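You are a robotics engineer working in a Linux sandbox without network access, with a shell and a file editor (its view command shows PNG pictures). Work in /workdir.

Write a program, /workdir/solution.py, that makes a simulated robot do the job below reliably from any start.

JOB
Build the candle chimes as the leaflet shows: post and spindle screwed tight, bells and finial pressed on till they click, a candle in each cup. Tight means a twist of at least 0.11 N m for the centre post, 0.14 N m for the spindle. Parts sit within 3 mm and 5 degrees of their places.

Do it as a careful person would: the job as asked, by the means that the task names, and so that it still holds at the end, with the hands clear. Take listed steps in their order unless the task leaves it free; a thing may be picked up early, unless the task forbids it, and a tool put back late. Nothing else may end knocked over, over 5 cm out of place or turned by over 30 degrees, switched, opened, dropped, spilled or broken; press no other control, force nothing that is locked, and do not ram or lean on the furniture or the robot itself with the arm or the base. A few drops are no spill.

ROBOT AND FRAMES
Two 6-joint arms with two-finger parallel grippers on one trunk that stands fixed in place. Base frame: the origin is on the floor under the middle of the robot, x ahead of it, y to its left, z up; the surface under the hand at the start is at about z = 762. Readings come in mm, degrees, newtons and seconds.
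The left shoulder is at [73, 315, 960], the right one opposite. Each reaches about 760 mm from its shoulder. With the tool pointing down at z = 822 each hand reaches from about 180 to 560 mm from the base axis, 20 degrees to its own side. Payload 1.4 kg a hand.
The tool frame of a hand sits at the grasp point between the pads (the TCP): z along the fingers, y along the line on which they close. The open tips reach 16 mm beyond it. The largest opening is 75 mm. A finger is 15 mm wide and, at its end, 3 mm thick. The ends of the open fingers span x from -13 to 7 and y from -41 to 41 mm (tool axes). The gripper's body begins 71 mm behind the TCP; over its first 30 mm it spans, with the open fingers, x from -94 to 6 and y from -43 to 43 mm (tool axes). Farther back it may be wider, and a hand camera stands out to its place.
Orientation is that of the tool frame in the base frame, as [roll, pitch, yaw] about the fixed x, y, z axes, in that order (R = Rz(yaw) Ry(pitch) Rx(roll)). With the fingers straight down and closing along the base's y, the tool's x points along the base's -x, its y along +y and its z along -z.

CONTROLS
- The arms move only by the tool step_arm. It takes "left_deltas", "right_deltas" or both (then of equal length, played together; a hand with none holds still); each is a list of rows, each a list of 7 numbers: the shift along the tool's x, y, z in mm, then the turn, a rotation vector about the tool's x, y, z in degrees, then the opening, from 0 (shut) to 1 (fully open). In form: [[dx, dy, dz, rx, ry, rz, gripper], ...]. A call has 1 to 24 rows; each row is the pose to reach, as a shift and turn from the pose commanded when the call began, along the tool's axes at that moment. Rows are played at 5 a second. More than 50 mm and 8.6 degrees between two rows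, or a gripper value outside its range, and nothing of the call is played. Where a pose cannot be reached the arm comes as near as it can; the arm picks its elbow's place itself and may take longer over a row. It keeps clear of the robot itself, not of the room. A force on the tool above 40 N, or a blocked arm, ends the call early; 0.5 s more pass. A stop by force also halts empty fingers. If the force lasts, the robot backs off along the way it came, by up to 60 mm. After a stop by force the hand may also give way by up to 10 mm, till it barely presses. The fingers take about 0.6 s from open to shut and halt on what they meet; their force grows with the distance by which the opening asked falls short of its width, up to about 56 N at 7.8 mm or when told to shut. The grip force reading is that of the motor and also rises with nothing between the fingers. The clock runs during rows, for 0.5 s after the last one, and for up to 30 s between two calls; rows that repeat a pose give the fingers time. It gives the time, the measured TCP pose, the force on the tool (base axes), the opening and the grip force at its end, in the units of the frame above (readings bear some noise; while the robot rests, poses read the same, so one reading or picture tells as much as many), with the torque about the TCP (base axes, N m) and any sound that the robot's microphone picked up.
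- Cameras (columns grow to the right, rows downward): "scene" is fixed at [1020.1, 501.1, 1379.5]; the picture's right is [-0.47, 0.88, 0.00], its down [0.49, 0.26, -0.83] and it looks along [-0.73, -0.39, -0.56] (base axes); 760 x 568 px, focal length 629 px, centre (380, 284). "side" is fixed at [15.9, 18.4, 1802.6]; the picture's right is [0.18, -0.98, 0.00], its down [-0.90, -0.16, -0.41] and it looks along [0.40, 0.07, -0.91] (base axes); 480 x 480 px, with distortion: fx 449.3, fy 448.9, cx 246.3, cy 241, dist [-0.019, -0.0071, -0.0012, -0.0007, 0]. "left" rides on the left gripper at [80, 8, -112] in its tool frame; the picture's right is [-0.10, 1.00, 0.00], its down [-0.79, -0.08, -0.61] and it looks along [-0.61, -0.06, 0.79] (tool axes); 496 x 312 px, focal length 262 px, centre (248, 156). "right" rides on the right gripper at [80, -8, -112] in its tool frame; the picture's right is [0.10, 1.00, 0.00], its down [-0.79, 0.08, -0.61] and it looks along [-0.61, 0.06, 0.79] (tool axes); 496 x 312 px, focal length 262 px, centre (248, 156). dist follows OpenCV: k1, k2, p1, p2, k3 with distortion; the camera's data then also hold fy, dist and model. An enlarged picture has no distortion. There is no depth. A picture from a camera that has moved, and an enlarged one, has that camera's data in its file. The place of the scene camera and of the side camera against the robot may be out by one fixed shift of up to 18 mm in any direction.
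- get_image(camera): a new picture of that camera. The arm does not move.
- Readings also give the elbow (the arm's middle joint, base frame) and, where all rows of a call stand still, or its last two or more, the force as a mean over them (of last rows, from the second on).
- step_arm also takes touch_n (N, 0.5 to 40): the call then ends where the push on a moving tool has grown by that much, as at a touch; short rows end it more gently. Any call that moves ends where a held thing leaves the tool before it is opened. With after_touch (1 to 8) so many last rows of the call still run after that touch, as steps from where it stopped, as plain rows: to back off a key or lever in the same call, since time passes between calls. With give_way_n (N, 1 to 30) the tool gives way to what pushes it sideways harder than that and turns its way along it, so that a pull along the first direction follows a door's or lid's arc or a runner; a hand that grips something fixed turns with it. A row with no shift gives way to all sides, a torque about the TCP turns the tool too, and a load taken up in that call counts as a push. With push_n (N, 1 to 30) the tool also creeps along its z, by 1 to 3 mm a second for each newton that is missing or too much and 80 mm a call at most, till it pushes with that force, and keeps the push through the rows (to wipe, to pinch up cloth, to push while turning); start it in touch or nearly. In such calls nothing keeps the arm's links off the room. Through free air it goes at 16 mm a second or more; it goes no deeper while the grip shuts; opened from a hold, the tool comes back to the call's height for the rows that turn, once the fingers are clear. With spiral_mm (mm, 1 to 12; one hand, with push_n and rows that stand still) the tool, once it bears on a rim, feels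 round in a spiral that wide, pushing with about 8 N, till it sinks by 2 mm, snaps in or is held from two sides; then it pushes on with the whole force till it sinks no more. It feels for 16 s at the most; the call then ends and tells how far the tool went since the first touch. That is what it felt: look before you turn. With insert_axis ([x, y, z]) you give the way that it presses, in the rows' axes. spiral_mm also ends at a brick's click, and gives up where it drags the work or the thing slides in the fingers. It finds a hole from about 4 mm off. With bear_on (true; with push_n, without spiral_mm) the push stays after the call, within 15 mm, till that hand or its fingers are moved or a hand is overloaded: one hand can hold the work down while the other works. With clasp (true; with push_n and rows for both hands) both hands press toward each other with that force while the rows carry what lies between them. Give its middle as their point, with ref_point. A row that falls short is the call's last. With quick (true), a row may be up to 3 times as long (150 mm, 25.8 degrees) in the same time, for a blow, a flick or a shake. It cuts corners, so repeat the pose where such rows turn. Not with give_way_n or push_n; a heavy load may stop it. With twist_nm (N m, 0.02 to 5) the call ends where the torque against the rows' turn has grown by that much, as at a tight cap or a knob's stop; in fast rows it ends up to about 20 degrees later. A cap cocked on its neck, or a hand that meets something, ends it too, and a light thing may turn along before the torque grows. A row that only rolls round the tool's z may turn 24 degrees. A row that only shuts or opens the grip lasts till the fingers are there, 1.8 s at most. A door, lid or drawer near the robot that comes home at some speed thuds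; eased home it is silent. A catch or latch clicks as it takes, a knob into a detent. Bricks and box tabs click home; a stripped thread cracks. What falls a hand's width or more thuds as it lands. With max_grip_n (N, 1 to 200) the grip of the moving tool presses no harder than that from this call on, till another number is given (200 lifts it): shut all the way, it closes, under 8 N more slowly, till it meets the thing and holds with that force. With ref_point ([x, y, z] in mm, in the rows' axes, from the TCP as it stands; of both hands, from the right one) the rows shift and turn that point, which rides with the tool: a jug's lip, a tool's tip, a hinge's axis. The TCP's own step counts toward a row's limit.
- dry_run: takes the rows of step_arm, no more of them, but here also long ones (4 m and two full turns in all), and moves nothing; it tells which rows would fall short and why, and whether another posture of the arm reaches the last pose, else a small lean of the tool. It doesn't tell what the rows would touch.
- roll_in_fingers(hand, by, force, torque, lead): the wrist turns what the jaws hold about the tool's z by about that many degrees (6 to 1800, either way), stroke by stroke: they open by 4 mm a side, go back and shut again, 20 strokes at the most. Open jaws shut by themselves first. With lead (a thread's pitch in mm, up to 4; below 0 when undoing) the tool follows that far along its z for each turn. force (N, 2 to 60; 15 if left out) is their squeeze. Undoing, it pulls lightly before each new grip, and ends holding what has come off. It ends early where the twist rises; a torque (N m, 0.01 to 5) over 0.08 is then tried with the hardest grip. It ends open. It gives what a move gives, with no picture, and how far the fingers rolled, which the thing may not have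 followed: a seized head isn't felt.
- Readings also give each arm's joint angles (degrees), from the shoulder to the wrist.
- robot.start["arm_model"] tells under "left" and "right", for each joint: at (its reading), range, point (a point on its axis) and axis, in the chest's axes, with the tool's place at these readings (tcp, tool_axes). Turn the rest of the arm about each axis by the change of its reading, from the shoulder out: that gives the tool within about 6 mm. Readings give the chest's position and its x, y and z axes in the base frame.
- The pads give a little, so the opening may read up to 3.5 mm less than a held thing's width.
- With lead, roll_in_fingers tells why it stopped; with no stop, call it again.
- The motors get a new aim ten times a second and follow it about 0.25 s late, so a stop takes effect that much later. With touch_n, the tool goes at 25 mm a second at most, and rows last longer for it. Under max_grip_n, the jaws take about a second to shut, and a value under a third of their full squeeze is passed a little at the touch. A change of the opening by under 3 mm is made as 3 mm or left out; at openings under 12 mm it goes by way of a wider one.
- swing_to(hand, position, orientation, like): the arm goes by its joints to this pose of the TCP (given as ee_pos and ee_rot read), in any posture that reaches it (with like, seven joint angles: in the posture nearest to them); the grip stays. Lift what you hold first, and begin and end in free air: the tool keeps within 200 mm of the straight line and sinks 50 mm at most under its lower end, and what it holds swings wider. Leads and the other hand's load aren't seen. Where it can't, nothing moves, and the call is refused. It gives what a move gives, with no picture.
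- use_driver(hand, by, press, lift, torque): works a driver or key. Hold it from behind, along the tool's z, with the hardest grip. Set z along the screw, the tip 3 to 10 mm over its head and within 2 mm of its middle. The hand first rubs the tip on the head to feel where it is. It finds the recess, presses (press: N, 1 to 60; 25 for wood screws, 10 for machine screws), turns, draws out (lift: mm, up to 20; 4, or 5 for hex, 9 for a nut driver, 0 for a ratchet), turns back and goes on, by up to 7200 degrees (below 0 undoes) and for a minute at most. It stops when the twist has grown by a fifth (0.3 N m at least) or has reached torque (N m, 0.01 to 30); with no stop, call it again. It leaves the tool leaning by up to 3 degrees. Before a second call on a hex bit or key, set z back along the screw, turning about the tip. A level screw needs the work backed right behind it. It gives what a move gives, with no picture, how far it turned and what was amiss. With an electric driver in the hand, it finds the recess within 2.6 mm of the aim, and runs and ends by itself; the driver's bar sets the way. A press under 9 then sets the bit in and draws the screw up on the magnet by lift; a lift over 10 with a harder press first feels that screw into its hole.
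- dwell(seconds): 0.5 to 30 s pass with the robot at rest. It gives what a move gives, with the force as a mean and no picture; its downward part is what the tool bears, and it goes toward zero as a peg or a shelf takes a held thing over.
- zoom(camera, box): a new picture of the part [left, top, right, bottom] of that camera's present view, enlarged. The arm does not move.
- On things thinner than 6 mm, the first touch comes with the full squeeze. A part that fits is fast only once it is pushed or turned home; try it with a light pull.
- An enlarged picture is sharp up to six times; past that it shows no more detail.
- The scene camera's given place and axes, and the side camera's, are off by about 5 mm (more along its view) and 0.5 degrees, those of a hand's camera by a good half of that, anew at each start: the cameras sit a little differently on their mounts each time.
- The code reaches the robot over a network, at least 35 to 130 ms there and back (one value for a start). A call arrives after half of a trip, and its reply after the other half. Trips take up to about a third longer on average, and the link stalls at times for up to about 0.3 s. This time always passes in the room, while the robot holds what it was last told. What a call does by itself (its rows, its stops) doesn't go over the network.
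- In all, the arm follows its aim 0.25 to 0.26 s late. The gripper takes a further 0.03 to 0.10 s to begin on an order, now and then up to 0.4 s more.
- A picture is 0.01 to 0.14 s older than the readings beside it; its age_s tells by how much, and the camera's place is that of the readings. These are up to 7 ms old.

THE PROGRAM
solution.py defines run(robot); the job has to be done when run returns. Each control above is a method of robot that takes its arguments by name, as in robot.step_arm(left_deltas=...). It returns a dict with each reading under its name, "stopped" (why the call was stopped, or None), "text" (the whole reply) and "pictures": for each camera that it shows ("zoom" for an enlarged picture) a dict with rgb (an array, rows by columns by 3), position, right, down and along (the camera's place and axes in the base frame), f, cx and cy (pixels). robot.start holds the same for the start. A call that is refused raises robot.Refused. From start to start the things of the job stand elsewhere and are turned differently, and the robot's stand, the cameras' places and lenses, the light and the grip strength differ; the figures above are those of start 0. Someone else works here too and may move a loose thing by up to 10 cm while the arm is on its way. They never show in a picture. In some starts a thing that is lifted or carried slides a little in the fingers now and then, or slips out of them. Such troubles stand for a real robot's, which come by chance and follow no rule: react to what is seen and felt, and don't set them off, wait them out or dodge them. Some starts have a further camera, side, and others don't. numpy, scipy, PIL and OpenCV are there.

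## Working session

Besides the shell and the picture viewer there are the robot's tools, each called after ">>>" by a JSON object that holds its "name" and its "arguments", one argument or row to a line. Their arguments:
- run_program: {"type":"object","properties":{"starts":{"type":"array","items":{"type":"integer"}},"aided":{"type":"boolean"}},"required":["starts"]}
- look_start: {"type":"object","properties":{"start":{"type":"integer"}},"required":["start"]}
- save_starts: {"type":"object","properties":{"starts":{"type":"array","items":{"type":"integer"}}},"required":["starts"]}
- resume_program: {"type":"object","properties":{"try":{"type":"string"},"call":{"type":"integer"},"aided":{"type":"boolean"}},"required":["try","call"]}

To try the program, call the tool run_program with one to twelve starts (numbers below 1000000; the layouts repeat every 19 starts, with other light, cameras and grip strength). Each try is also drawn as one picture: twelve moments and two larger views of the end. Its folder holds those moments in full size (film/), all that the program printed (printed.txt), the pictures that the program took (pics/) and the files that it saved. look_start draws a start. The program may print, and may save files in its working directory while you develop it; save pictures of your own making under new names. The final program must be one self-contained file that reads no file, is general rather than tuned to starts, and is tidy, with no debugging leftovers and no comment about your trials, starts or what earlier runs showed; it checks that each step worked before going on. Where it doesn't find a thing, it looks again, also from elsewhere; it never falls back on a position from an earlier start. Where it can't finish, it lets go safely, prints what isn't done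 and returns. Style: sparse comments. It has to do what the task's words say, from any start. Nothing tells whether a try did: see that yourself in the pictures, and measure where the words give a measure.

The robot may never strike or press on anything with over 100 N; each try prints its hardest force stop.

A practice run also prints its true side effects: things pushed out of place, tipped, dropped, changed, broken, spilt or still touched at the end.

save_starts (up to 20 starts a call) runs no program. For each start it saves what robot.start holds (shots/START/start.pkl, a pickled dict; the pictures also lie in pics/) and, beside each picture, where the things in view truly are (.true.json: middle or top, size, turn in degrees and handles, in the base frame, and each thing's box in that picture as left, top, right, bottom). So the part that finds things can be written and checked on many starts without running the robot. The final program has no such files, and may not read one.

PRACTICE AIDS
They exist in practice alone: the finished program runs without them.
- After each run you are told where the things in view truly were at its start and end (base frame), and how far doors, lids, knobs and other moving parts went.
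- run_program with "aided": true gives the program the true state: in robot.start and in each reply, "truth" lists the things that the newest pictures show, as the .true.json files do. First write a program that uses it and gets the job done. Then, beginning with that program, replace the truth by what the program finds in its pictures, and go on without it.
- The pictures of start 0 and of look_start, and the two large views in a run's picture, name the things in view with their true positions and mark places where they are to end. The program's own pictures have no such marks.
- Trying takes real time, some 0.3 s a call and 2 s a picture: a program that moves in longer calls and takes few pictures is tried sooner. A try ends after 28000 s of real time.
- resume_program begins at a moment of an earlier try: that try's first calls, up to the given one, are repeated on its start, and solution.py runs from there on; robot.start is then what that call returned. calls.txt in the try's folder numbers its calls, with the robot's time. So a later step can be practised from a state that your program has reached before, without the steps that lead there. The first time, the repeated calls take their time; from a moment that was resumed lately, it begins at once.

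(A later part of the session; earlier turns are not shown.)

```bash
cd /workdir && cat src/arm.py dev.py
```

```text
class Linkage:
    """Six joints: a yaw, three parallel pitches, and a wrist yaw whose axis meets that of the roll."""

    def __init__(self, model):
        real = [0, 1, 3, 4, 5, 6]
        self.at, self.limits = np.radians(np.array(model["at"])[real]), np.radians(np.array(model["range"])[real])
        self.origin = np.array(model["point"][0], float)
        self.points = np.array(model["point"])[real] - self.origin
        self.axes = np.array([unit(a) for a in np.array(model["axis"])[real]])
        self.home = pose(np.array(model["tcp"]) - self.origin,
                         Rotation.from_matrix(np.array(model["tool_axes"]).T).as_matrix())
        self.wrist = self.points[5] + self.axes[5] * ((self.points[4] - self.points[5]) @ self.axes[5])

    def frames(self, q):
        """How each link has moved from its place in the model."""
        T, out = np.eye(4), []
        for point, axis, turn in zip(self.points, self.axes, q - self.at):
            R = rot(axis * turn)
            T = T @ pose(point - R @ point, R)
            out.append(T)
        return out

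    def hinges(self, frames):
        return (np.array([F[:3, :3] @ a for F, a in zip(frames, self.axes)]),
                np.array([apply(F, p) for F, p in zip(frames, self.points)]))

    def forward(self, q):
        return self.frames(q)[-1] @ self.home

    def inverse(self, T):
        q = self.closed_form(T)
        return None if q is None else self.closed_form(shifted(T, T[:3, 3] - self.forward(q)[:3, 3]))

    def closed_form(self, T):
        p, a = self.points, self.axes
        D = T @ inv(self.home)
        yaw = angle_about(a[0], p[1], apply(D, self.wrist))
        D = pose(R=rot(-a[0] * yaw)) @ D
        roll_axis = D[:3, :3] @ a[5]
        wrist_axis = unit(np.cross(a[1], roll_axis)) * np.sign(np.cross(a[1], a[5]) @ a[4])
        pitch = angle_about(a[1], a[4], wrist_axis)
        aim = apply(D, self.wrist) + rot(a[1] * pitch) @ (p[3] - self.wrist) - p[1]
        upper, fore = p[2] - p[1], p[3] - p[2]
        cos = (aim @ aim - upper @ upper - fore @ fore) / (2 * np.linalg.norm(upper) * np.linalg.norm(fore))
        if abs(cos) > 1:
            return None
        bent = angle_about(a[1], upper, fore)
        elbow = np.sign(bent) * np.arccos(cos) - bent
        shoulder = angle_about(a[1], upper + rot(a[1] * elbow) @ fore, aim)
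        swing = angle_about(wrist_axis, rot(a[1] * pitch) @ a[5], roll_axis)
        rest = (rot(a[1] * pitch) @ rot(a[4] * swing)).T @ D[:3, :3]
        turns = np.array([yaw, shoulder, elbow, pitch - shoulder - elbow, swing, angle_about(a[5], a[4], rest @ a[4])])
        return wrap(self.at + turns, 2 * np.pi)

    def slack(self, q):
        """Degrees left to the nearest joint limit, or to a stretched elbow or wrist."""
        limits = np.degrees(self.limits)
        low = np.maximum(limits[:, 0], [-150, -80, 14, -90, 22, -120])
        high = np.minimum(limits[:, 1], [150, 120, 168, 90, 158, 120])
        return float(np.minimum(np.degrees(q) - low, high - np.degrees(q)).min())


class Joints(Node):
    """The tool's pose by the joint readings; its six errors are those of the joints."""

    def __init__(self, linkage, parent):
        super().__init__(np.eye(4), parent)
        self.linkage, self.offsets, self.q = linkage, np.zeros(6), linkage.at
        self.nudge(np.zeros(6))

    def nudge(self, x):
        self.offsets = self.offsets + x
        self.links = self.linkage.frames(self.q + self.offsets)
        self.T = self.links[-1] @ self.linkage.home

    def twists(self):
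        axes, points = self.linkage.hinges([self.parent.world() @ F for F in self.links])
        return np.vstack([np.cross(points, axes).T, axes.T])


def picture_pose(picture):
    axes = np.c_[picture["right"], picture["down"], picture["along"]]
    return pose(picture["position"], Rotation.from_matrix(axes).as_matrix())


class Arm:
    STROKE = 75.0
    PLAY = doubt(1.3, 0.45)
    STIFFNESS = np.array([80, 80, 80, 10, 10, 10]) * 1000.0
    MOST_LAG = np.radians(9.5)
    FRICTION = np.radians([0.1, 0.3, 0.35, 0.45, 0.2, 0.15])

    def __init__(self, side, start, belief):
        self.name, self.belief, self.grip = side, belief, 1.0
        self.held, self.held_at, self.refused = None, None, []
        self.sign = 1 if side == "left" else -1
        self.linkage = Linkage(start["arm_model"][side])
        self.mount = pose(self.linkage.origin + start["chest position"])
        self.shoulder = belief.add(Node(self.mount), doubt(2.5, 0.7))
        self.joints = belief.add(Joints(self.linkage, self.shoulder), np.diag(np.radians([2, 2, 2.5, 3, 3, 3]) ** 2))
        self.hand = belief.add(Node(np.eye(4), self.joints, make_palm(8 * self.sign), side + " hand"), self.PLAY)
        self.fingers = [Node(np.eye(4), self.hand, make_finger(s), "finger") for s in (1, -1)]
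        self.jaw_points = np.vstack([f.shape.cloud + [0, s * self.STROKE / 2, 0] for f, s in zip(self.fingers, (1, -1))])
        p, a = self.linkage.points, self.linkage.axes
        motor = p[4] + unit(p[4] - self.linkage.wrist) * 25
        self.links = {k: Node(np.eye(4), self.shoulder, make_link(start, end, a[1], width), "link")
                      for k, start, end, width in ((1, p[1], p[2], 42), (2, p[2], p[3], 46), (3, self.linkage.wrist, motor, 38))}
        self.read(start)
        self.aimed, self.lead = self.q, np.zeros(6)
        belief.fade(self.hand, 0.0, self.PLAY)
        self.camera = belief.add(Node(inv(self.reading) @ picture_pose(start["pictures"][side]), self.hand, name=side),
                                 doubt(2.7, 0.35))

    def read(self, reply):
        name = self.name
        self.reading = pose(reply[name + "_ee_pos"], Rotation.from_euler("xyz", reply[name + "_ee_rot"], degrees=True).as_matrix())
        self.opening, self.force = reply[name + "_opening"], np.array(reply[name + "_contact_force"], float)
        self.torque, self.squeeze = np.array(reply[name + "_wrist_torque"], float), reply[name + "_gripper_force"]
        q = self.linkage.inverse(inv(self.mount) @ self.reading)
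        if q is None:
            q = np.radians(np.delete(reply[name + "_joint angles"], 2))
        travel = np.degrees(np.abs(q - self.joints.q))
        self.joints.q = q
        self.joints.nudge(np.zeros(6))
        if travel.max() > 0.15:
            keep = float(np.exp(-0.02 - travel.sum() / 150))
            self.hand.T = blend(np.eye(4), self.hand.T, keep)
            self.belief.fade(self.hand, keep, self.PLAY)
            self.belief.P[self.joints.slot, self.joints.slot] += np.diag(np.radians(0.25) ** 2 * travel / 60)
        for finger, s in zip(self.fingers, (1, -1)):
            finger.T = pose([0, s * self.opening / 2, 0])
        for k, link in self.links.items():
            link.T = self.joints.links[k]

    @property
    def q(self):
        return self.joints.q

    def bodies(self):
        return [self.hand, *self.fingers, *self.links.values()]

    def tool(self, q=None):
        """Where the tool truly is, or would be at the readings q."""
        if q is None:
            return self.hand.world()
        return self.shoulder.T @ self.linkage.forward(q + self.joints.offsets) @ self.hand.T

    def solve(self, T, slack=0.0):
        q = self.linkage.inverse(inv(self.shoulder.T) @ T @ inv(self.hand.T))
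        if q is None or self.linkage.slack(q - self.joints.offsets) < slack:
            return None
        return q - self.joints.offsets

    def frames(self, q):
        return [self.shoulder.T @ F for F in self.linkage.frames(q + self.joints.offsets)]

    def bend(self, q, point):
        """How far the soft joints must be aimed past q for each newton that they push straight down at this point."""
        axes, points = self.linkage.hinges(self.frames(q))
        return np.cross(axes, points - point)[:, 2] / self.STIFFNESS

    def most_push(self, q, point):
        return float(self.MOST_LAG / np.abs(self.bend(q, point)).max())

    def own_room(self, q):
        """The robot keeps its hand, counted as wide open, a good way off its stand and its upper arm."""
        frames = [self.mount @ F for F in self.linkage.frames(q)]
        T = frames[-1] @ self.linkage.home
        jaws, (shoulder, elbow) = apply(T, self.jaw_points), apply(frames[1], self.linkage.points[1:3])
        hand = apply(T, [(88, 8 * self.sign, -123), (-45, 0, -80), (-45, 0, -170), (0, 0, -10)])
        along = np.clip((hand - shoulder) @ (elbow - shoulder) / np.sum((elbow - shoulder) ** 2), 0, 1)
        rooms = np.linalg.norm(hand - shoulder - np.outer(along, elbow - shoulder), axis=1) - [62, 115, 120, 78]
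        core = STAND - [(0, 0, 18), (17, 0, 0)]
        return min(*rooms, np.linalg.norm(jaws - np.clip(jaws, *core), axis=1).min() - 10,
                   np.linalg.norm(hand[0] - np.clip(hand[0], *core)) - 32)

    def clearance(self, q, opening, cloud, load=None, floor=0.0):
        """The least distance from the arm, and from a load (a shape and its pose in the hand), to the cloud or table."""
        frames = self.frames(q)
        T = frames[-1] @ self.linkage.home @ self.hand.T
        solids = [(finger.shape, T @ pose([0, s * opening / 2, 0])) for finger, s in zip(self.fingers, (1, -1))]
        solids += [(self.hand.shape, T), (self.links[3].shape, frames[3]), (self.links[2].shape, frames[2])]
        if load:
            solids.append((load[0], T @ load[1]))
        rooms = [min(shape.distance(apply(inv(F), cloud)), apply(F, shape.corners)[:, 2].min() - TABLE - floor)
                 for shape, F in solids]
        return min(self.own_room(q), *rooms)
import pickle as _pk, sys as _sys, types as _ty, os as _os, time as _time, traceback as _tb
np.set_printoptions(suppress=True,linewidth=200,precision=1)
_LOG=open('log.txt','w')
_OPEN=[None]
def say(*a,key=None):
    if key is None or key!=_OPEN[0]: print(file=_LOG); key and print(key,end=' ',file=_LOG)
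    _OPEN[0]=key; print(*a,end=' ',file=_LOG,flush=True)
_DUMP=open('calls.pkl','wb'); _N=[0]; _T=[0.]
def _short(a): return ' '.join(('%s=%s'%(k[:6],v) if not k.endswith('deltas') else '%s%d %.1fmm %.1fd g%.0f'%(k[0].upper(),len(v),np.linalg.norm(v[-1][:3]),np.linalg.norm(v[-1][3:6]),75*v[-1][6])) for k,v in a.items() if k not in('box','insert_axis','position','orientation','like') and v is not None)
_call=Cell.call
def _c(s,name,**a):
    try: r=_call(s,name,**a)
    except Trouble as e: say('  REFUSED',name,e); raise
    _N[0]+=1
    if 'truth' in r: s.truth=r['truth']
    if name not in('zoom','get_image'): _pk.dump((_N[0],name,a,{k:v for k,v in r.items() if k not in('pictures','truth')}),_DUMP); _DUMP.flush()
    if name=='dry_run':
        if 'fall short' in r['text']: say('  #%d dry_run'%_N[0],r['text'][:260].replace('\n',' '))
    elif name not in('zoom','get_image'):
        h=[x for x in s.arms if x.name+'_deltas' in a or a.get('hand')==x.name]
        x=h[0] if h else s.arms[1]; _T[0]=r['time_s']
        std={'stops so far','time_s','stopped','text','pictures','truth','chest position','chest axes'}
        extra={k:v for k,v in r.items() if k not in std and not k.startswith('stopped') and not k.startswith(('left_','right_')) and 'joints allow' not in k}
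        say('  #%d t%.0f %s > %.1f %.1f %.1f F%.0f,%.0f,%.0f M%.2f op%.1f sq%.0f %s %s'%(_N[0],r['time_s'],_short(a),*x.tool()[:3,3],*x.force,x.torque[2],x.opening,x.squeeze,(r['stopped'] or '').replace('stopped in ','').replace(' hand)',')')[:90],extra or ''))
    return r
Cell.call=_c
_reg=register
def register(belief,view,body,bodies):
    before=inv(view.camera.world())@body.world(); t=_reg(belief,view,body,bodies)
    if not hasattr(view,'im'):
        view.im=np.ascontiguousarray(view.rgb[...,::-1]).copy(); view.n=_N[0]; view.k=0
    if t is not None:
        uv=view.pixels(apply(body.world(),t.local))[0]
        for p,k,o in zip(uv,t.agreement(),t.outer):
            c=((0,255,0) if o else (255,255,0)) if k>.4 else ((0,0,255) if o else (255,0,255))
            cv2.circle(view.im,tuple(np.round(p*8).astype(int)),6,c,-1,cv2.LINE_AA,3)
        d=gap(before,inv(view.camera.world())@body.world())
        view.k+=1; cv2.putText(view.im,'%s %.2f s%.1f'%(body.name,t.support(),t.surprise),(2,11*view.k),0,.38,(255,0,0))
        say('%s %.0f%s/%.1f'%(body.name[:4],100*t.support(),'!%.0f'%t.surprise if t.surprise>3 else '',d[0]),key='   @%d %s:'%(view.n,view.camera.name))
    cv2.imwrite('v%04d_%s.jpg'%(view.n,view.camera.name),view.im,[1,88])
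    return t
def _wrap(cls,name,before=None,after=None):
    f=getattr(cls,name)
    def g(s,*a,**k):
        if before: before(s,*a,**k)
        t=_time.process_time(); r=f(s,*a,**k)
        if after: after(s,r,_time.process_time()-t,*a,**k)
        return r
    setattr(cls,name,g)
def _gd(G):
    z=G[:3,2]; return 'lean %.0f toward %.0f'%(180-tilt(G),heading(G[:3,1])-90)
def _off(T): return '%.1f,%.1f,%.1f tilt %.1f yaw %.0f'%(*T[:3,3],tilt(T),heading(T[:3,0]))
_wrap(Chart,'guesses',after=lambda s,r,t,fam,*a: say(' guess %s %s cpu%.1f'%(fam[0].name,'%.2f at %s'%(r[0][0],r[0][1][:3,3]) if r else None,t)))
_wrap(Finder,'confirm',after=lambda s,r,t,ch,p,*a: say(' confirm',p.name,r,p.middle() if r else ''))
_wrap(Finder,'chart',after=lambda s,r,t,c: (say(' chart',c,'@%d'%_N[0]),cv2.imwrite('c%04d_%s.jpg'%(_N[0],c),r.view.rgb[...,::-1],[1,90])))
_wrap(Cell,'route',after=lambda s,r,t,a,g,m: (r is None or len(r)>2 or t>1) and say(' route',a.name,r and len(r),'cpu%.1f'%t))
_wrap(Job,'lean',after=lambda s,r,t,p: say(' LEAN',p.name,'%.1f'%r))
_wrap(Finder,'sweep',before=lambda s,t: say('SWEEP',t))
_wrap(Handler,'choose',after=lambda s,r,t,*o: say(' OPTION cpu%.0f:'%t,r and '%.0f %s %s'%(r[0],r[1].name,[(_gd(T),T[:3,3]) for T,_ in r.stops])))
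for _n in('take','grasp','move','put_aside','release','check','approach'): _wrap(Handler,_n,before=lambda s,*a,_n=_n,**k: say('-- %s'%_n,*[x.name for x in a if hasattr(x,'name')]))
for _n in('enter','start_thread','screw','press','stays','tighten','trace','inspect'): _wrap(Job,_n,before=lambda s,*a,_n=_n,**k: say('-- %s'%_n,*[x.name for x in a if hasattr(x,'name')]))
_wrap(Handler,'lift',after=lambda s,r,t,a,p,G: say(' in hand',_off(G@p.T)))
_wrap(Handler,'refit',after=lambda s,r,t,a: say(' REFIT',r,a.held.name,'pad in part %s cpu%.1f'%(apply(inv(a.held.T),PAD),t),'lean %.0f'%(180-tilt(inv(a.held.T)))))
_wrap(Job,'hover',after=lambda s,r,t,a,h,l,z: say(' hover',_off(offset(a.held,h,l))))
_wrap(Handler,'sink',after=lambda s,r,t,a,h,l: say(' sunk',_off(offset(a.held,h,l))))
_wrap(Job,'tighten',after=lambda s,r,t,*a: say(' tight',r))
_wrap(Job,'verify',after=lambda s,r,t,a,p,spot,z: say(' VERIFIED',p.name,_off(offset(p,s.holder(p),pose([*spot,z])))))
_wrap(Job,'recover',before=lambda s,e: say('TROUBLE',repr(e),'t%.0f #%d'%(_T[0],_N[0]),' <'.join('%s:%d'%(f.name,f.lineno) for f in _tb.extract_tb(e.__traceback__)[::-1] if f.name!='g')))
_NAMES={'chime base':'base','centre post':'post','bell arm':'arm','vane wheel':'wheel','spindle':'spindle','flame finial':'finial','bell':'bell','chime candle':'candle','candle rack':'rack','leaflet':'leaflet'}
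def tell(s,names=None):
    for o in getattr(s,'truth',None) or []:
        n=_NAMES.get(o['name'])
        if n and (names is None or n in names): say('%s %d,%d,%d y%d t%d f%d;'%(n,*o['centre'],o['yaw'],o['tilt'],o['foot_top_z'][0]),key='    TRUE')
def state(s):
    for p in s.things: say('%s %d,%d,%d y%d t%d;'%(p.name,*p.middle(),heading(p.world()[:3,0]),tilt(p.world())),key='BELIEF')
_mod=_ty.ModuleType('devmod'); _sys.modules['devmod']=_mod
def _register_types():
    for k,v in list(globals().items()):
        if isinstance(v,type) and v.__module__ in(__name__,'builtins','devmod') and v.__qualname__==k and k[0]!='_':
            try: v.__module__='devmod'; setattr(_mod,k,v)
            except TypeError: pass
def checkpoint(s,tag,extra=None):
    _register_types()
    r=s.robot; s.robot=None; fr=s.frames; s.frames={k:copy.copy(v) for k,v in fr.items()}
    for v in s.frames.values(): v.rgb=v.colour=v.tint=None
    _pk.dump((_N[0],s,extra),open('ck_%s.pkl'%tag,'wb')); s.robot=r; s.frames=fr; say('CHECKPOINT',tag,'call',_N[0],'t%.0f cpu%.0f'%(_T[0],_time.process_time()))
def resume(robot,path):
    _register_types()
    _N[0],s,extra=_pk.load(open(path,'rb')); s.robot=robot; s.shapes=make_shapes()
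    for b in s.parts: b.shape=s.shapes[b.name]
    s.stand.shape=Shape(20).box(*STAND, DARK, False).box((-40, -40, 858), (40, 40, 1500), DARK, False); vars(s).setdefault('cups',{}); 'area' in vars(s) or setattr(s,'area',list(itertools.product(range(290,520,35),np.arange(*s.span,35)))); [vars(a).setdefault('refused',[]) for a in s.arms]
    if 'left_ee_pos' in robot.start:
        for a in s.arms: a.read(robot.start)
    return s,extra
RESUME=None; NO_SIDE=lambda st: False; UNTIL=99; HOOK=None; _STEPS=[]; _SEEN=set()
class _Enough(Exception): pass
def _before(s,st):
    k=[x.text for x in _STEPS].index(st.text)
    if k not in _SEEN: _SEEN.add(k); state(s); checkpoint(s,str(k),(k,[x.spot for x in _STEPS]))
    if k>=UNTIL: raise _Enough()
    say('STEP',k,st.text)
_wrap(Job,'perform',before=_before)
def run(robot):
    try:
        if RESUME:
            job,(k0,spots)=resume(robot,RESUME)
        else:
            if NO_SIDE(robot.start): robot.start['pictures'].pop('side',None); say('NO SIDE')
            job=Job(robot); job.survey(); spots=None
        _STEPS[:]=job.steps()
        if spots is not None: _STEPS[:]=[st._replace(spot=c) for st,c in zip(_STEPS,spots)]
        if HOOK: HOOK(job)
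        job.build(_STEPS)
        say('DONE'); state(job)
    except _Enough: pass
    except Trouble as e:
        say('STOPPED',repr(e),_tb.format_exc()); print('stopped',e)
    except Exception:
        say('CRASH',_tb.format_exc()); print('crash',_tb.format_exc()[-300:]); return
    job.withdraw(); import resource; say('END t%.0f cpu%.0f MB%d'%(_T[0],_time.process_time(),resource.getrusage(0).ru_maxrss/1024))
_wrap(Job,'verify',after=lambda s,r,t,a,p,spot,z: tell(s,[p.name]))
_wrap(Job,'recover',after=lambda s,r,t,e: (tell(s),state(s)))
```

```bash
cd /workdir && ls runs | tail -12; grep -n "STEP\|TROUBLE\|LEAN\|CHECKPOINT\|STOPPED\|END" runs/032_start72/log.txt | cut -c1-200 | head -80
```

```text
031_start62
031_start63
031_start64
031_start65
032_start70
032_start71
032_start72
032_start73
032_start78
032_start79
032_start87
032_start94
75:CHECKPOINT 0 call 46 t82 cpu26 
76:STEP 0 post screwed tight 
246:CHECKPOINT 1 call 205 t332 cpu39 
247:STEP 1 candle 1 in its cup 
308: LEAN candle 0.1 
310:CHECKPOINT 2 call 256 t381 cpu45 
311:STEP 2 candle 2 in its cup 
375: LEAN candle 2.7 
415: LEAN candle 0.3 
417:CHECKPOINT 3 call 343 t464 cpu56 
418:STEP 3 candle 3 in its cup 
478: LEAN candle 0.1 
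480:CHECKPOINT 4 call 394 t521 cpu62 
481:STEP 4 candle 4 in its cup 
547: LEAN candle 0.2 
549:CHECKPOINT 5 call 448 t575 cpu68 
550:STEP 5 bell arm on the post 
613:CHECKPOINT 6 call 500 t626 cpu74 
614:STEP 6 spindle screwed tight 
878:CHECKPOINT 7 call 739 t1004 cpu104 
879:STEP 7 bell 1 pressed on 
945:CHECKPOINT 8 call 793 t1060 cpu110 
946:STEP 8 bell 2 pressed on 
1050:CHECKPOINT 9 call 879 t1158 cpu125 
1051:STEP 9 vane wheel on the spindle 
1053: LEAN candle 0.6 
1056: LEAN candle 4.1 
1124:TROUBLE Trouble("the candle doesn't sit right") t1228 #944 verify:1957 <leave:1945 <straighten:1993 <place_wheel:2013 <perform:2226 <build:2251 
1130:STEP 9 vane wheel on the spindle 
1132: LEAN candle 0.2 
1134: LEAN candle 13.4 
1144:TROUBLE Lost("the candle isn't where it was") t1240 #956 check:1716 <approach:1735 <grasp:1756 <regrip:1971 <straighten:1987 <place_wheel:2013 <perform:2226 <build:2251 
1165:STEP 2 candle 2 in its cup 
1188:TROUBLE Trouble('the candle lies badly in the hand') t1275 #987 bring:1934 <place:1960 <place_candle:2006 <perform:2226 <build:2251 
1195:STEP 2 candle 2 in its cup 
1272:TROUBLE Lost("the candle isn't where it was") t1356 #1054 verify:1957 <leave:1945 <place:1960 <place_candle:2006 <perform:2226 <build:2251 
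1295:STEP 2 candle 2 in its cup 
1438: LEAN candle 4.3 
1484:TROUBLE Lost("the candle isn't where it was") t1552 #1225 verify:1957 <leave:1945 <straighten:1993 <place_candle:2008 <perform:2226 <build:2251 
1506:STEP 2 candle 2 in its cup 
1658:TROUBLE Lost("the candle isn't where it was") t1708 #1368 verify:1957 <leave:1945 <place:1960 <place_candle:2006 <perform:2226 <build:2251 
1680:STEP 2 candle 2 in its cup 
1685:TROUBLE Trouble('no way to take the candle') t1723 #1381 take:1813 <bring:1931 <place:1960 <place_candle:2006 <perform:2226 <build:2251 
1689:STEP 2 candle 2 in its cup 
1694:TROUBLE Trouble('no way to take the candle') t1732 #1383 take:1813 <bring:1931 <place:1960 <place_candle:2006 <perform:2226 <build:2251 
1698:STEP 2 candle 2 in its cup 
1703:TROUBLE Trouble('no way to take the candle') t1739 #1385 take:1813 <bring:1931 <place:1960 <place_candle:2006 <perform:2226 <build:2251 
1707:STEP 2 candle 2 in its cup 
1712:TROUBLE Trouble('no way to take the candle') t1746 #1387 take:1813 <bring:1931 <place:1960 <place_candle:2006 <perform:2226 <build:2251 
1716:STEP 2 candle 2 in its cup 
1721:STOPPED Trouble('no way to take the candle') Traceback (most recent call last):
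1723:    job.build(_STEPS)
1752:END t1762 cpu262 MB413 
```

```bash
cd /workdir && sed -n '311,417p' runs/032_start72/log.txt | cut -c1-170; echo ......; sed -n '1051,1125p' runs/032_start72/log.txt | cut -c1-170
```

```text
STEP 2 candle 2 in its cup 
-- take candle 
 OPTION cpu1: 97 left [('lean 15 toward -2', array([509.2, 206.7, 843.2])), ('lean 15 toward -19', array([423.6,  -3.1, 847.1]))] 
-- grasp left candle 
-- approach left candle 
  #261 t384 L1 0.0mm 0.0d g36 > 364.4 -53.5 908.2 F2,-3,1 M0.01 op36.4 sq0   
 route left 3 cpu0.3 
  #262 t388 L14 304.2mm 59.7d g36 > 508.7 206.6 906.8 F-1,0,-0 M-0.03 op36.4 sq0   
-- check left candle 
   @263 left: cand 95/1.0 cand 95/0.2 
   @264 scene: cand 87/0.1 
   @265 scene: rack 85/0.1 fini 68/0.0 bell 85/0.0 bell 72/0.0 
  #266 t391 L7 47.7mm 0.4d g36 touch_=18 > 510.8 205.6 860.1 F0,1,0 M-0.02 op36.4 sq0   
   @267 left: fing 94/0.0 fing 94/0.0 cand 88/1.6 cand 95/0.2 
  #268 t392 L3 12.5mm 0.2d g36 touch_=18 > 512.0 206.5 846.9 F2,-0,1 M-0.02 op36.4 sq0   
   @269 left: fing 90/0.0 fing 91/0.0 cand 89/0.4 
  #270 t394 L2 2.3mm 0.1d g36 > 510.2 206.8 843.1 F1,0,0 M-0.04 op36.4 sq0   
  #271 t395 L2 0.4mm 0.1d g36 > 510.2 207.8 843.2 F-2,-1,1 M0.02 op36.4 sq0   
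  #272 t396 L2 0.7mm 0.1d g36 > 510.1 207.4 843.2 F-1,0,1 M0.03 op36.4 sq0   
  #273 t398 L3 0.0mm 0.0d g0 max_gr=12 > 510.1 207.3 842.9 F0,0,-0 M0.01 op11.5 sq15   
  #274 t400 L6 48.4mm 0.2d g0 > 511.5 206.6 885.4 F-0,-0,-1 M0.00 op11.5 sq16   
   @275 left: fing 41/0.0 fing 56/0.0 cand 64/1.8 cand 67/1.9 
 in hand -0.0,0.3,0.2 tilt 0.3 yaw 1 
 route left 3 cpu0.2 
  #276 t404 L10 231.0mm 18.1d g0 > 419.4 -5.7 876.1 F2,-1,0 M0.00 op11.5 sq16   
-- enter left base 
   @277 left: fing 52/0.0 fing 67/0.0 base 86/3.2 cand 64/0.3 cand 63/1.0 whee 79/0.3 post 69/0.2 cand 87/0.3 
   @278 scene: base 89/0.0 cand 88/0.3 
  #279 t405 L3 12.1mm 0.5d g0 > 425.7 -7.1 871.4 F0,-1,3 M-0.01 op11.5 sq15   
  #280 t406 L2 3.0mm 0.5d g0 > 426.9 -3.7 869.1 F4,-4,0 M0.02 op11.5 sq16   
  #281 t407 L1 1.3mm 0.2d g0 > 425.9 -2.7 866.0 F-0,-0,1 M0.02 op11.5 sq16   
  #282 t408 L1 1.5mm 0.0d g0 > 425.7 -2.7 866.2 F2,-2,0 M0.04 op11.5 sq16   
  #283 t409 L1 1.2mm 0.0d g0 > 423.5 -3.2 865.3 F-4,4,-2 M-0.01 op11.5 sq15   
   @284 left: fing 52/0.0 fing 70/0.0 base 87/1.7 cand 73/0.2 whee 82/1.1 post 72/0.2 cand 87/0.0 
   @285 scene: base 90/0.0 cand 86/0.2 
  #286 t410 L1 2.3mm 0.3d g0 > 425.6 -2.4 867.6 F-1,1,-1 M-0.07 op11.5 sq16   
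  #287 t411 L1 0.7mm 0.2d g0 > 424.9 -3.9 867.1 F4,-2,0 M-0.01 op11.5 sq16   
   @288 left: fing 48/0.0 fing 70/0.0 base 81/0.7 cand 71/0.2 cand 77/6.8 whee 80/0.4 post 75/0.2 cand 87/0.0 
   @289 scene: base 89/0.0 cand 87/0.2 
  #290 t413 L1 1.1mm 0.2d g0 > 424.7 -3.1 866.5 F1,-1,0 M-0.04 op11.5 sq16   
  #291 t413 L1 0.8mm 0.1d g0 > 424.4 -3.7 867.5 F-1,0,-1 M-0.03 op11.5 sq16   
  #292 t414 L1 0.3mm 0.2d g0 > 426.4 -3.7 869.9 F6,-6,1 M0.08 op11.5 sq16   
  #293 t415 L1 1.1mm 0.1d g0 > 424.8 -4.7 868.4 F0,1,0 M-0.03 op11.5 sq16   
  #294 t416 L1 0.6mm 0.1d g0 > 425.1 -3.3 867.4 F4,-2,-0 M0.03 op11.5 sq16   
 hover 0.3,-0.1,20.2 tilt 0.1 yaw -1 
  #295 t417 L2 3.1mm 0.1d g0 > 424.6 -3.2 864.7 F2,-1,-1 M-0.01 op11.5 sq16   
  #296 t418 L3 3.3mm 0.0d g0 > 424.5 -4.4 863.4 F-0,2,1 M-0.03 op11.5 sq16   
  #297 t419 L4 4.3mm 0.1d g0 > 424.0 -3.4 858.3 F1,-2,0 M0.02 op11.5 sq16   
  #298 t420 L2 3.6mm 0.1d g0 > 424.0 -3.4 857.0 F0,-1,1 M-0.01 op11.5 sq16   
  #299 t421 L3 4.4mm 0.1d g0 > 423.5 -3.6 853.6 F-0,0,0 M-0.03 op11.5 sq16   
  #300 t423 L3 4.1mm 0.1d g0 > 424.4 -3.3 850.7 F-0,0,0 M0.03 op11.5 sq16   
  #301 t424 L3 3.9mm 0.1d g0 > 424.4 -3.0 846.4 F0,-0,2 M-0.01 op11.5 sq15   
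  #302 t425 L2 2.9mm 0.1d g0 > 424.5 -2.8 846.1 F2,-1,4 M-0.01 op11.5 sq16   
 sunk 0.9,0.6,-1.1 tilt 0.2 yaw -1 
   @303 left: fing 53/0.0 fing 67/0.0 base 88/1.3 cand 67/0.0 cand 53/4.4 
   @304 scene: base 90/0.0 cand 76/0.1 
-- release left base 
  #305 t426 L1 3.0mm 0.3d g0 > 423.5 -3.7 847.1 F2,-1,1 M-0.02 op11.5 sq16   
  #306 t428 L3 0.0mm 0.0d g28 > 423.7 -3.4 847.0 F1,-1,1 M-0.01 op28.4 sq0   
  #307 t430 L8 67.8mm 0.3d g28 > 424.0 -2.9 904.8 F1,-0,-1 M0.02 op28.4 sq0   
   @308 left: fing 83/0.0 fing 94/0.0 base 92/0.3 cand 90/2.7 whee 78/0.4 post 77/0.0 cand 92/0.1 
   @309 scene: base 90/0.0 cand 95/1.9 
 VERIFIED candle -1.1,1.2,-0.1 tilt 2.7 yaw 39 
   @310 scene: cand 94/0.1 
 LEAN candle 2.7 
  #311 t435 L16 514.9mm 60.7d g28 > 253.9 467.6 983.9 F0,0,1 M0.00 op28.4 sq0   
 OPTION cpu1: 123 right [('lean 14 toward 40', array([426.6,  -7.5, 847. ]))] 
-- grasp right candle 
-- approach right candle 
  #314 t436 R1 0.0mm 0.0d g36 > 247.6 -470.2 982.6 F-0,-1,-0 M0.02 op37.1 sq0   
  #315 t440 R16 507.3mm 80.0d g36 > 426.8 -6.2 908.5 F-6,-4,-2 M-0.01 op37.1 sq0   
-- check right candle 
   @316 right: fing 95/0.0 cand 85/2.3 base 87/0.4 post 77/0.6 bell 97/0.5 
   @317 scene: cand 91/0.1 
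   @318 scene: base 77/0.0 rack 85/0.1 whee 71/0.0 fini 68/0.0 bell 82/0.0 bell 71/0.0 
  #319 t444 R7 51.2mm 0.8d g36 touch_=18 > 425.9 -6.3 857.4 F1,1,0 M0.00 op37.1 sq0   
   @320 right: fing 89/0.1 fing 91/0.1 cand 89/0.8 base 81/0.0 post 67/0.3 bell 82/0.3 
  #321 t446 R3 11.7mm 0.3d g36 touch_=18 > 425.6 -6.3 847.9 F0,-2,-0 M0.02 op37.1 sq0   
   @322 right: fing 86/0.0 fing 85/0.1 cand 88/0.3 
  #323 t447 R2 2.0mm 0.2d g36 > 425.9 -6.6 845.3 F-1,-2,0 M-0.01 op37.1 sq0   
  #324 t448 R2 1.3mm 0.2d g36 > 426.6 -6.7 845.3 F1,-0,-1 M0.00 op37.1 sq0   
  #325 t449 R2 1.1mm 0.2d g36 > 426.2 -7.4 843.8 F1,-0,1 M0.00 op37.1 sq0   
  #326 t452 R3 0.0mm 0.0d g0 max_gr=12 > 427.0 -7.8 844.8 F-0,-0,-0 M0.01 op11.7 sq10   
   @327 right: fing 75/0.1 fing 51/0.0 base 80/0.7 cand 49/1.0 cand 50/4.8 post 66/0.1 fini 83/0.3 cand 73/0.1 bell 72/0.1 
   @328 scene: base 87/0.0 cand 84/1.5 
  #329 t454 R1 2.8mm 2.7d g0 > 424.5 -5.4 844.0 F1,1,2 M0.02 op11.7 sq10   
  #330 t454 R1 0.6mm 0.2d g0 > 424.3 -5.2 844.0 F5,5,3 M-0.03 op11.7 sq10   
  #331 t455 R1 0.7mm 0.1d g0 > 424.4 -5.8 844.0 F2,1,1 M0.04 op11.7 sq10   
  #332 t456 R1 0.5mm 0.1d g0 > 425.3 -7.2 843.7 F-4,-3,0 M-0.01 op11.7 sq10   
  #333 t457 R1 1.0mm 0.1d g0 > 424.4 -5.9 844.0 F2,2,1 M0.00 op11.7 sq11   
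   @334 right: fing 81/0.1 fing 46/0.0 base 85/0.4 cand 49/0.4 cand 48/2.9 post 73/0.2 fini 84/0.1 cand 65/0.1 
   @335 scene: base 87/0.0 cand 86/0.4 
 hover 0.1,0.6,0.5 tilt 0.3 yaw 37 
  #336 t458 R2 4.2mm 0.3d g0 > 424.3 -6.8 843.7 F-1,-1,0 M-0.03 op11.7 sq10   
  #337 t460 R3 2.8mm 0.3d g0 > 424.2 -6.5 843.7 F-0,-0,1 M0.02 op11.7 sq10   
 sunk -0.1,0.0,0.2 tilt 0.5 yaw 37 
-- release right base 
  #338 t460 R1 2.7mm 0.4d g0 > 423.6 -5.5 843.8 F-3,-4,-0 M0.06 op11.7 sq10   
  #339 t462 R3 0.0mm 0.0d g28 > 423.4 -6.9 841.5 F1,1,0 M-0.01 op28.6 sq0   
  #340 t464 R8 67.9mm 0.1d g28 > 421.8 -8.0 902.3 F0,1,-0 M0.06 op28.6 sq0   
   @341 right: fing 87/0.0 fing 81/0.0 base 90/0.3 cand 83/0.9 post 71/0.2 fini 89/0.5 bell 73/0.2 
   @342 scene: base 88/0.0 cand 91/0.6 
 VERIFIED candle -0.2,0.3,-0.2 tilt 0.3 yaw 36 
   @343 scene: cand 93/0.1 
 LEAN candle 0.3 
BELIEF base 371,0,778 y41 t0; leaflet 680,-148,894 y-96 t0; rack 509,229,775 y98 t0; candle 367,-55,822 y40 t0; candle 427,-4,822 y77 t0; candle 506,251,818 y98 t0; candl
CHECKPOINT 3 call 343 t464 cpu56 
......
STEP 9 vane wheel on the spindle 
   @880 side: cand 73/0.2 
 LEAN candle 0.6 
   @881 scene: cand 89/0.3 
   @882 side: cand 82/0.6 
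 LEAN candle 4.1 
 OPTION cpu1: 103 left [('lean 12 toward -49', array([429.1,  -3. , 847. ]))] 
-- grasp left candle 
-- approach left candle 
  #885 t1162 L1 0.0mm 0.0d g36 > 410.2 39.3 988.8 F-1,1,-1 M0.01 op36.7 sq0   
 route left 4 cpu0.2 
  #886 t1166 L17 91.5mm 15.0d g36 > 425.9 -2.3 913.0 F-0,-0,0 M0.00 op36.7 sq0   
-- check left candle 
   @887 left: cand 77/0.6 base 81/1.5 arm 93/0.4 post 65/0.0 spin 69/0.1 bell 90/0.3 
   @888 scene: cand 92/0.1 
   @889 scene: rack 93/0.0 whee 72/0.0 fini 67/0.0 
  #890 t1170 L8 52.3mm 0.3d g36 touch_=18 > 427.5 -1.3 859.4 F-0,-1,0 M0.01 op36.7 sq0   
   @891 left: fing 98/0.0 fing 93/0.0 cand 88/0.0 base 87/0.2 arm 92/0.2 post 65/0.2 bell 92/0.2 
  #892 t1171 L3 12.3mm 0.3d g36 touch_=18 > 429.4 -2.7 845.0 F0,-1,0 M0.00 op36.7 sq0   
   @893 left: fing 93/0.0 fing 96/0.0 cand 90/0.5 
  #894 t1173 L2 1.1mm 0.2d g36 > 429.7 -2.7 844.9 F-0,0,0 M-0.01 op36.7 sq0   
  #895 t1174 L2 1.6mm 0.2d g36 > 429.3 -3.4 845.5 F-2,1,-0 M0.02 op36.7 sq0   
  #896 t1175 L2 1.0mm 0.1d g36 > 429.4 -3.2 845.5 F-2,1,-1 M-0.01 op36.7 sq0   
  #897 t1178 L3 0.0mm 0.0d g0 max_gr=12 > 428.4 -2.5 846.0 F-1,2,-0 M-0.01 op11.7 sq11   
   @898 left: fing 50/0.0 fing 73/0.0 base 93/0.6 cand 77/0.8 arm 84/0.1 post 59/0.1 bell 73/0.3 
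   @899 scene: base 88/0.1 cand 87/0.2 
  #900 t1179 L1 4.7mm 4.2d g0 > 426.5 -2.9 846.2 F8,-6,0 M-0.09 op11.9 sq11   
  #901 t1180 L1 1.6mm 0.5d g0 > 425.9 -2.2 846.6 F7,-6,0 M-0.10 op11.9 sq11   
  #902 t1181 L1 0.7mm 0.2d g0 > 425.6 -2.3 847.5 F-0,-1,-2 M-0.01 op11.7 sq11   
  #903 t1181 L1 0.3mm 0.2d g0 > 425.7 -2.2 847.2 F0,1,-0 M-0.02 op11.7 sq11   
  #904 t1182 L1 0.5mm 0.1d g0 > 425.6 -2.2 847.3 F1,-0,-1 M-0.03 op11.7 sq11   
   @905 left: fing 48/0.0 fing 77/0.0 base 92/0.6 cand 72/0.2 cand 69/4.2 arm 84/0.3 post 61/0.1 cand 61/0.0 bell 93/0.1 
   @906 scene: base 73/0.1 cand 49/1.3 cand 83/3.3 
  #907 t1184 L1 2.5mm 2.7d g0 > 428.2 -3.9 849.0 F7,-5,2 M-0.06 op11.9 sq11   
  #908 t1185 L1 2.2mm 0.7d g0 > 427.7 -3.7 848.3 F-4,3,-2 M-0.01 op11.7 sq11   
  #909 t1185 L1 1.2mm 0.4d g0 > 428.0 -3.5 848.7 F2,-1,0 M-0.01 op11.7 sq11   
  #910 t1186 L1 0.3mm 0.1d g0 > 428.5 -2.9 848.8 F2,-1,0 M0.02 op11.7 sq10   
  #911 t1187 L1 0.6mm 0.1d g0 > 428.4 -3.0 848.7 F1,-2,0 M-0.01 op11.7 sq10   
   @912 left: fing 48/0.0 fing 80/0.0 base 89/1.5 cand 66/1.3 cand 61/9.2 arm 81/0.5 post 63/0.1 cand 55/0.1 bell 92/0.0 arm 78/1.6 post 65/0.3 cand 66/0.1 bell 92/0.1 ba
   @913 scene: base 71/0.1 base 89/0.7 cand 21/0.8 cand 82/6.5 
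  #914 t1190 L2 3.3mm 6.0d g0 > 429.2 -5.4 851.2 F8,-6,1 M-0.12 op11.9 sq11   
  #915 t1190 L2 3.5mm 0.6d g0 > 429.7 -4.8 850.9 F2,-1,1 M0.01 op11.7 sq11   
  #916 t1192 L2 2.9mm 0.8d g0 > 429.5 -4.8 850.8 F2,-1,1 M-0.05 op11.7 sq11   
  #917 t1192 L2 1.3mm 0.1d g0 > 429.5 -4.9 850.8 F1,-1,1 M-0.09 op11.7 sq11   
  #918 t1193 L2 1.1mm 0.0d g0 > 429.6 -4.7 850.7 F-1,-1,0 M-0.02 op11.7 sq11   
   @919 left: fing 48/0.0 fing 79/0.0 base 86/1.5 cand 59/0.9 cand 63/5.3 whee 59/3.3 arm 73/0.4 post 49/0.1 cand 63/0.2 cand 33/0.3 bell 65/0.2 whee 62/0.8 arm 75/1.8 po
   @920 scene: base 76/1.0 cand 3/0.3 cand 84/11.7 
  #921 t1196 L3 3.5mm 11.5d g0 > 436.9 -11.5 860.3 F5,-5,2 M0.15 op11.9 sq11   
  #922 t1198 L5 8.1mm 1.7d g0 > 436.9 -10.3 860.0 F4,-5,3 M0.19 op11.9 sq11   
  #923 t1199 L5 3.5mm 0.5d g0 > 437.6 -11.3 859.3 F-0,0,4 M0.14 op11.9 sq11   
  #924 t1201 L5 2.2mm 0.3d g0 > 439.7 -11.3 858.4 F-2,-2,2 M0.31 op11.9 sq11   
  #925 t1202 L5 1.3mm 0.2d g0 > 440.1 -11.1 858.4 F1,-4,2 M0.16 op11.9 sq11   
   @926 left: fing 48/0.0 fing 78/0.0 base 74/1.8 cand 38/3.2 cand 75/25.6 whee 60/3.2 arm 85/0.8 post 36/0.3 cand 75/0.2 cand 15/0.2 whee 63/0.9 arm 86/1.5 post 62/0.2 c
   @927 scene: base 35/0.2 base 88/1.9 cand 88/0.9 
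  #928 t1206 L6 16.8mm 25.8d g0 > 449.1 -12.4 893.7 F6,-6,5 M0.11 op11.9 sq11   
  #929 t1208 L10 6.7mm 1.6d g0 > 446.0 -4.1 888.3 F5,-4,3 M0.08 op11.9 sq12   
  #930 t1211 L9 4.0mm 0.4d g0 > 446.7 9.7 877.1 F5,3,3 M-0.35 op11.9 sq11   
  #931 t1213 L7 5.0mm 2.3d g0 > 449.7 15.6 875.1 F7,3,5 M-0.36 op11.9 sq11   
  #932 t1215 L8 1.6mm 3.1d g0 > 452.6 20.8 873.6 F4,8,6 M-0.64 op11.9 sq11   
   @933 scene: base 10/0.0 base 47!3/25.3 cand 69!4/4.8 cand 71/5.3 
   @934 scene: base 12/0.0 base 43!3/25.2 
-- release left base 
  #935 t1217 L1 40.5mm 7.4d g0 > 456.1 27.6 870.2 F3,-0,2 M-0.14 op11.9 sq12   
  #936 t1218 L3 0.0mm 0.0d g28 > 456.1 27.0 870.9 F2,1,2 M-0.16 op28.8 sq0   
  #937 t1221 L8 77.9mm 2.1d g28 > 449.9 22.3 933.9 F0,-0,-0 M0.03 op28.8 sq0   
   @938 scene: base 11/0.0 base 17/7.7 cand 28!5/1.9 cand 39!3/8.7 
  #939 t1222 L4 26.7mm 0.6d g28 > 446.3 18.2 961.0 F0,0,-1 M-0.01 op28.8 sq0   
  #940 t1224 L4 27.4mm 0.5d g28 > 444.7 17.3 988.4 F0,-0,-0 M0.01 op28.8 sq0   
  #941 t1225 L4 27.5mm 0.4d g28 > 443.4 15.9 1014.7 F1,-0,-2 M-0.03 op28.8 sq0   
 route left 3 cpu0.1 
  #942 t1228 L8 88.8mm 35.5d g28 > 371.3 68.4 999.8 F-0,1,-1 M-0.02 op28.8 sq0   
   @943 left: base 17/1.7 base 19/16.0 cand 55!3/9.7 cand 62!3/8.9 whee 69/12.0 arm 11/0.7 post 18/0.9 spin 5/0.5 cand 2/0.3 bell 9/0.6 bell 17/0.3 whee 73/7.5 arm 10/1.1
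   @944 scene: base 12/0.0 base 47!3/28.4 cand 4/1.7 cand 4/3.7 
TROUBLE Trouble("the candle doesn't sit right") t1228 #944 verify:1957 <leave:1945 <straighten:1993 <place_wheel:2013 <perform:2226 <build:2251 
  #945 t1231 L3 2.4mm 0.3d g28 > 370.9 66.8 1000.2 F1,-1,0 M-0.03 op28.8 sq0   
```

```bash
cd /workdir && grep -n "STEP\|TROUBLE\|LEAN\|STOPPED\|END" runs/032_start73/log.txt | cut -c1-200 | head -60; echo; for d in runs/02[5-9]_* runs/03[0-2]_*; do echo -n "$d: "; grep -a "LEAN\|STEP 9\|STEP 10" $d/log.txt | awk '{if($1=="STEP") printf "| "; else printf "%s%s ", substr($2,1,1),$3}' | cut -c1-150; echo; done
```

```text
77:STEP 0 post screwed tight 
298:STEP 1 candle 1 in its cup 
323:TROUBLE Trouble('out of reach') t404 #273 line:926 <hover:1906 <enter:1915 <bring:1938 <place:1960 <place_candle:2006 <perform:2226 <build:2251 
328:STEP 1 candle 1 in its cup 
404: LEAN candle 0.3 
407:STEP 2 candle 2 in its cup 
465: LEAN candle 0.8 
468:STEP 3 candle 3 in its cup 
530: LEAN candle 0.4 
533:STEP 4 candle 4 in its cup 
585: LEAN candle 0.6 
588:STEP 5 bell arm on the post 
650:STEP 6 spindle screwed tight 
665:TROUBLE Trouble('the spindle lies otherwise') t670 #537 check:1712 <approach:1735 <grasp:1756 <lift:1774 <take:1814 <bring:1931 <start_thread:2040 <screw_on:2155 <perform:2226 <build:2251 
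671:STEP 6 spindle screwed tight 
926:STEP 7 bell 1 pressed on 
997:STEP 8 bell 2 pressed on 
1084:STEP 9 vane wheel on the spindle 
1086: LEAN candle 0.1 
1088: LEAN candle 0.3 
1090: LEAN candle 4.4 
1172:TROUBLE Lost("the candle isn't where it was") t1273 #983 verify:1957 <leave:1945 <straighten:1993 <place_wheel:2013 <perform:2226 <build:2251 
1319:STOPPED Missing("it can't find the base") Traceback (most recent call last):
1321:    job.build(_STEPS)
1342:END t1444 cpu158 MB385 

runs/025_start17: 
runs/026_start2: | 

runs/027_start11: 
runs/028_start33: c0.7 c0.2 c0.4 c0.4 | c0.4 c6.0 c0.9 c0.2 c0.2 | w3.8 w0.1 c0.9 c3.2 c1.9 c0.8 

runs/028_start34: 
runs/028_start35: c0.2 c0.1 c1.8 c0.0 | c0.1 c0.3 c3.9 c1.6 c0.0 | w3.7 w0.2 c0.1 c0.5 c1.4 c0.6 

runs/028_start36: c0.6 c0.7 c1.5 c0.3 | c0.3 c0.1 c3.9 c3.6 c0.8 c0.3 | | w3.5 w2.7 w0.2 c0.2 c0.6 c1.2 c0.4 

runs/028_start39: c0.3 c1.3 c0.5 c0.2 | c0.2 c3.5 c0.6 c0.4 c0.3 | w0.1 c0.2 c1.1 c0.4 c0.1 

runs/028_start40: c0.2 c0.5 c0.2 c0.1 | c0.5 c3.0 c1.0 c0.2 c0.3 | w2.8 

runs/028_start43: c0.3 c0.2 c0.2 c0.1 | c0.2 c3.3 c0.1 c0.1 | w0.1 c0.2 c3.8 c0.0 c0.1 

runs/028_start45: c0.2 c1.0 c0.4 c0.3 | c0.1 c2.9 | c0.1 c1.2 c0.2 c1.6 | w1.5 c0.1 c1.8 c0.2 c0.2 

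runs/028_start48: c0.2 c0.2 c0.1 c0.3 | c4.0 c0.2 c0.1 c0.3 c0.3 | w2.8 w3.5 w0.1 c1.9 c0.2 c0.5 c0.2 

runs/028_start49: 
runs/029_start38: c0.4 c0.9 c0.5 c1.9 | c0.2 c0.5 c0.3 c4.4 c0.6 | w1.7 c0.3 c0.5 c0.2 c1.2 

runs/029_start41: c0.4 c0.8 c0.2 c0.5 | c0.6 c0.6 c1.0 c0.8 | w2.7 w0.3 c0.8 c0.6 c0.2 c0.5 

runs/029_start42: c0.3 c0.4 c0.1 c0.3 | c0.2 c4.1 c0.4 c0.4 c0.1 | w3.5 w0.4 c0.3 c0.7 c0.3 c0.3 

runs/029_start44: c0.5 c0.6 c0.4 c0.2 | c4.0 c0.9 c0.5 c0.3 c0.2 | w3.6 w0.0 c1.7 c0.5 c0.1 c0.3 

runs/029_start46: c0.1 c0.1 c0.1 c0.2 | c0.3 c0.2 c1.1 c3.7 c0.5 | w0.7 c0.8 c0.2 c0.9 c0.5 

runs/029_start53: c0.1 c0.5 c0.2 c0.4 | c0.1 c3.5 c0.7 c0.3 c0.1 | w3.8 w0.1 c0.1 c1.5 c0.2 c0.2 

runs/029_start59: c0.4 c1.0 c0.4 c0.2 | c0.6 c3.9 c0.5 c0.2 c0.2 | w3.9 w0.3 c0.4 c0.7 c0.5 c0.8 

runs/029_start68: c0.4 c0.5 c0.2 c0.2 | c0.4 c0.4 c3.1 c2.6 c0.1 | w3.4 w0.2 c0.3 c0.5 c4.2 c0.1 

runs/030_start50: 
runs/030_start51: c0.1 c0.6 c0.5 c3.7 c0.2 | c0.3 c0.3 c0.5 c3.3 c1.7 

runs/030_start52: c0.8 c0.6 c0.2 c0.3 | c0.2 c4.0 c0.6 c0.2 c0.2 | c0.2 c0.4 c0.3 c0.2 | w0.2 c0.2 c0.6 c0.4 c0.2 

runs/030_start54: c0.2 c0.1 c0.2 c0.3 | c0.2 c0.0 c0.4 c0.2 

runs/030_start55: c0.6 c0.6 c1.6 c0.5 | c0.2 c0.4 c1.8 c0.1 | c0.2 c0.3 c1.8 c0.1 | | w3.6 w0.3 c0.2 c0.3 c3.9 c0.1 

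runs/030_start56: c0.7 c0.4 c0.4 

runs/031_start57: c0.2 c0.1 c0.2 c4.7 c0.7 

runs/031_start58: c0.4 c0.7 c0.2 c0.4 | c0.2 c1.1 c0.4 c0.3 | c0.1 c1.1 c0.4 c0.3 | w1.1 c0.0 c1.2 c0.4 c0.4 

runs/031_start60: c0.8 c0.2 c0.1 c0.5 | c0.3 c3.2 c1.3 c0.5 c0.5 | c0.3 c1.3 c0.5 c0.6 | w0.1 c0.5 c1.7 c0.8 c0.4 

runs/031_start61: c0.2 c0.4 c0.3 c0.2 | c0.1 c2.2 c0.3 c0.1 | w3.6 w0.1 c0.2 c2.7 c0.2 c0.2 

runs/031_start62: c0.0 c1.4 c0.3 c0.1 

runs/031_start63: c0.5 c0.1 c0.2 c0.3 | c3.7 c0.6 c0.0 c0.3 c0.2 | w3.9 w0.1 c0.9 c0.0 c0.2 c0.2 

runs/031_start64: c0.4 c0.9 c0.2 c0.1 | c0.1 c4.0 c0.7 c0.3 c0.5 | c0.1 c0.8 c0.3 c0.5 | | w3.9 w0.2 c0.1 c1.7 c0.7 c0.9 

runs/031_start65: c0.4 c0.3 c0.5 c1.1 | c0.1 c0.1 c0.4 c4.3 c0.6 | c0.1 c0.0 c0.4 c0.5 | w3.6 w0.1 c0.1 c0.1 c0.6 c1.1 

runs/032_start70: c0.3 c0.0 c0.4 c0.5 | c0.1 c0.5 c0.3 c3.5 | c0.1 c0.5 c0.3 c3.9 c2.3 | w0.1 c0.6 c0.3 c0.5 c3.3 

runs/032_start71: c0.6 c2.4 c0.5 c0.2 c0.1 

runs/032_start72: c0.1 c2.7 c0.3 c0.1 c0.2 | c0.6 c4.1 | c0.2 c13.4 c4.3 

runs/032_start73: c0.3 c0.8 c0.4 c0.6 | c0.1 c0.3 c4.4 

runs/032_start78: c0.2 c0.7 c0.3 c0.1 | c0.1 c3.7 c0.2 c0.2 c0.1 | w0.0 c0.2 c0.4 c0.2 c0.1 

runs/032_start79: c0.6 c0.4 c0.4 c0.3 | c0.2 c3.5 c1.2 c0.5 c0.8 | w0.4 c0.2 c1.7 c0.5 c0.8 

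runs/032_start87: c0.2 c0.4 c0.0 c0.2 | c0.1 c0.5 c2.3 c0.3 | w3.6 w0.1 c0.1 c0.4 c3.1 c0.3 

runs/032_start94: c0.6 c0.1 c0.5 c0.8 | c0.2 c4.2 c0.3 c0.2 c0.5 | w3.5 w0.1 c0.5 c0.7 c0.2 c0.4 
grep: runs/027_start11/log.txt: No such file or directory
```

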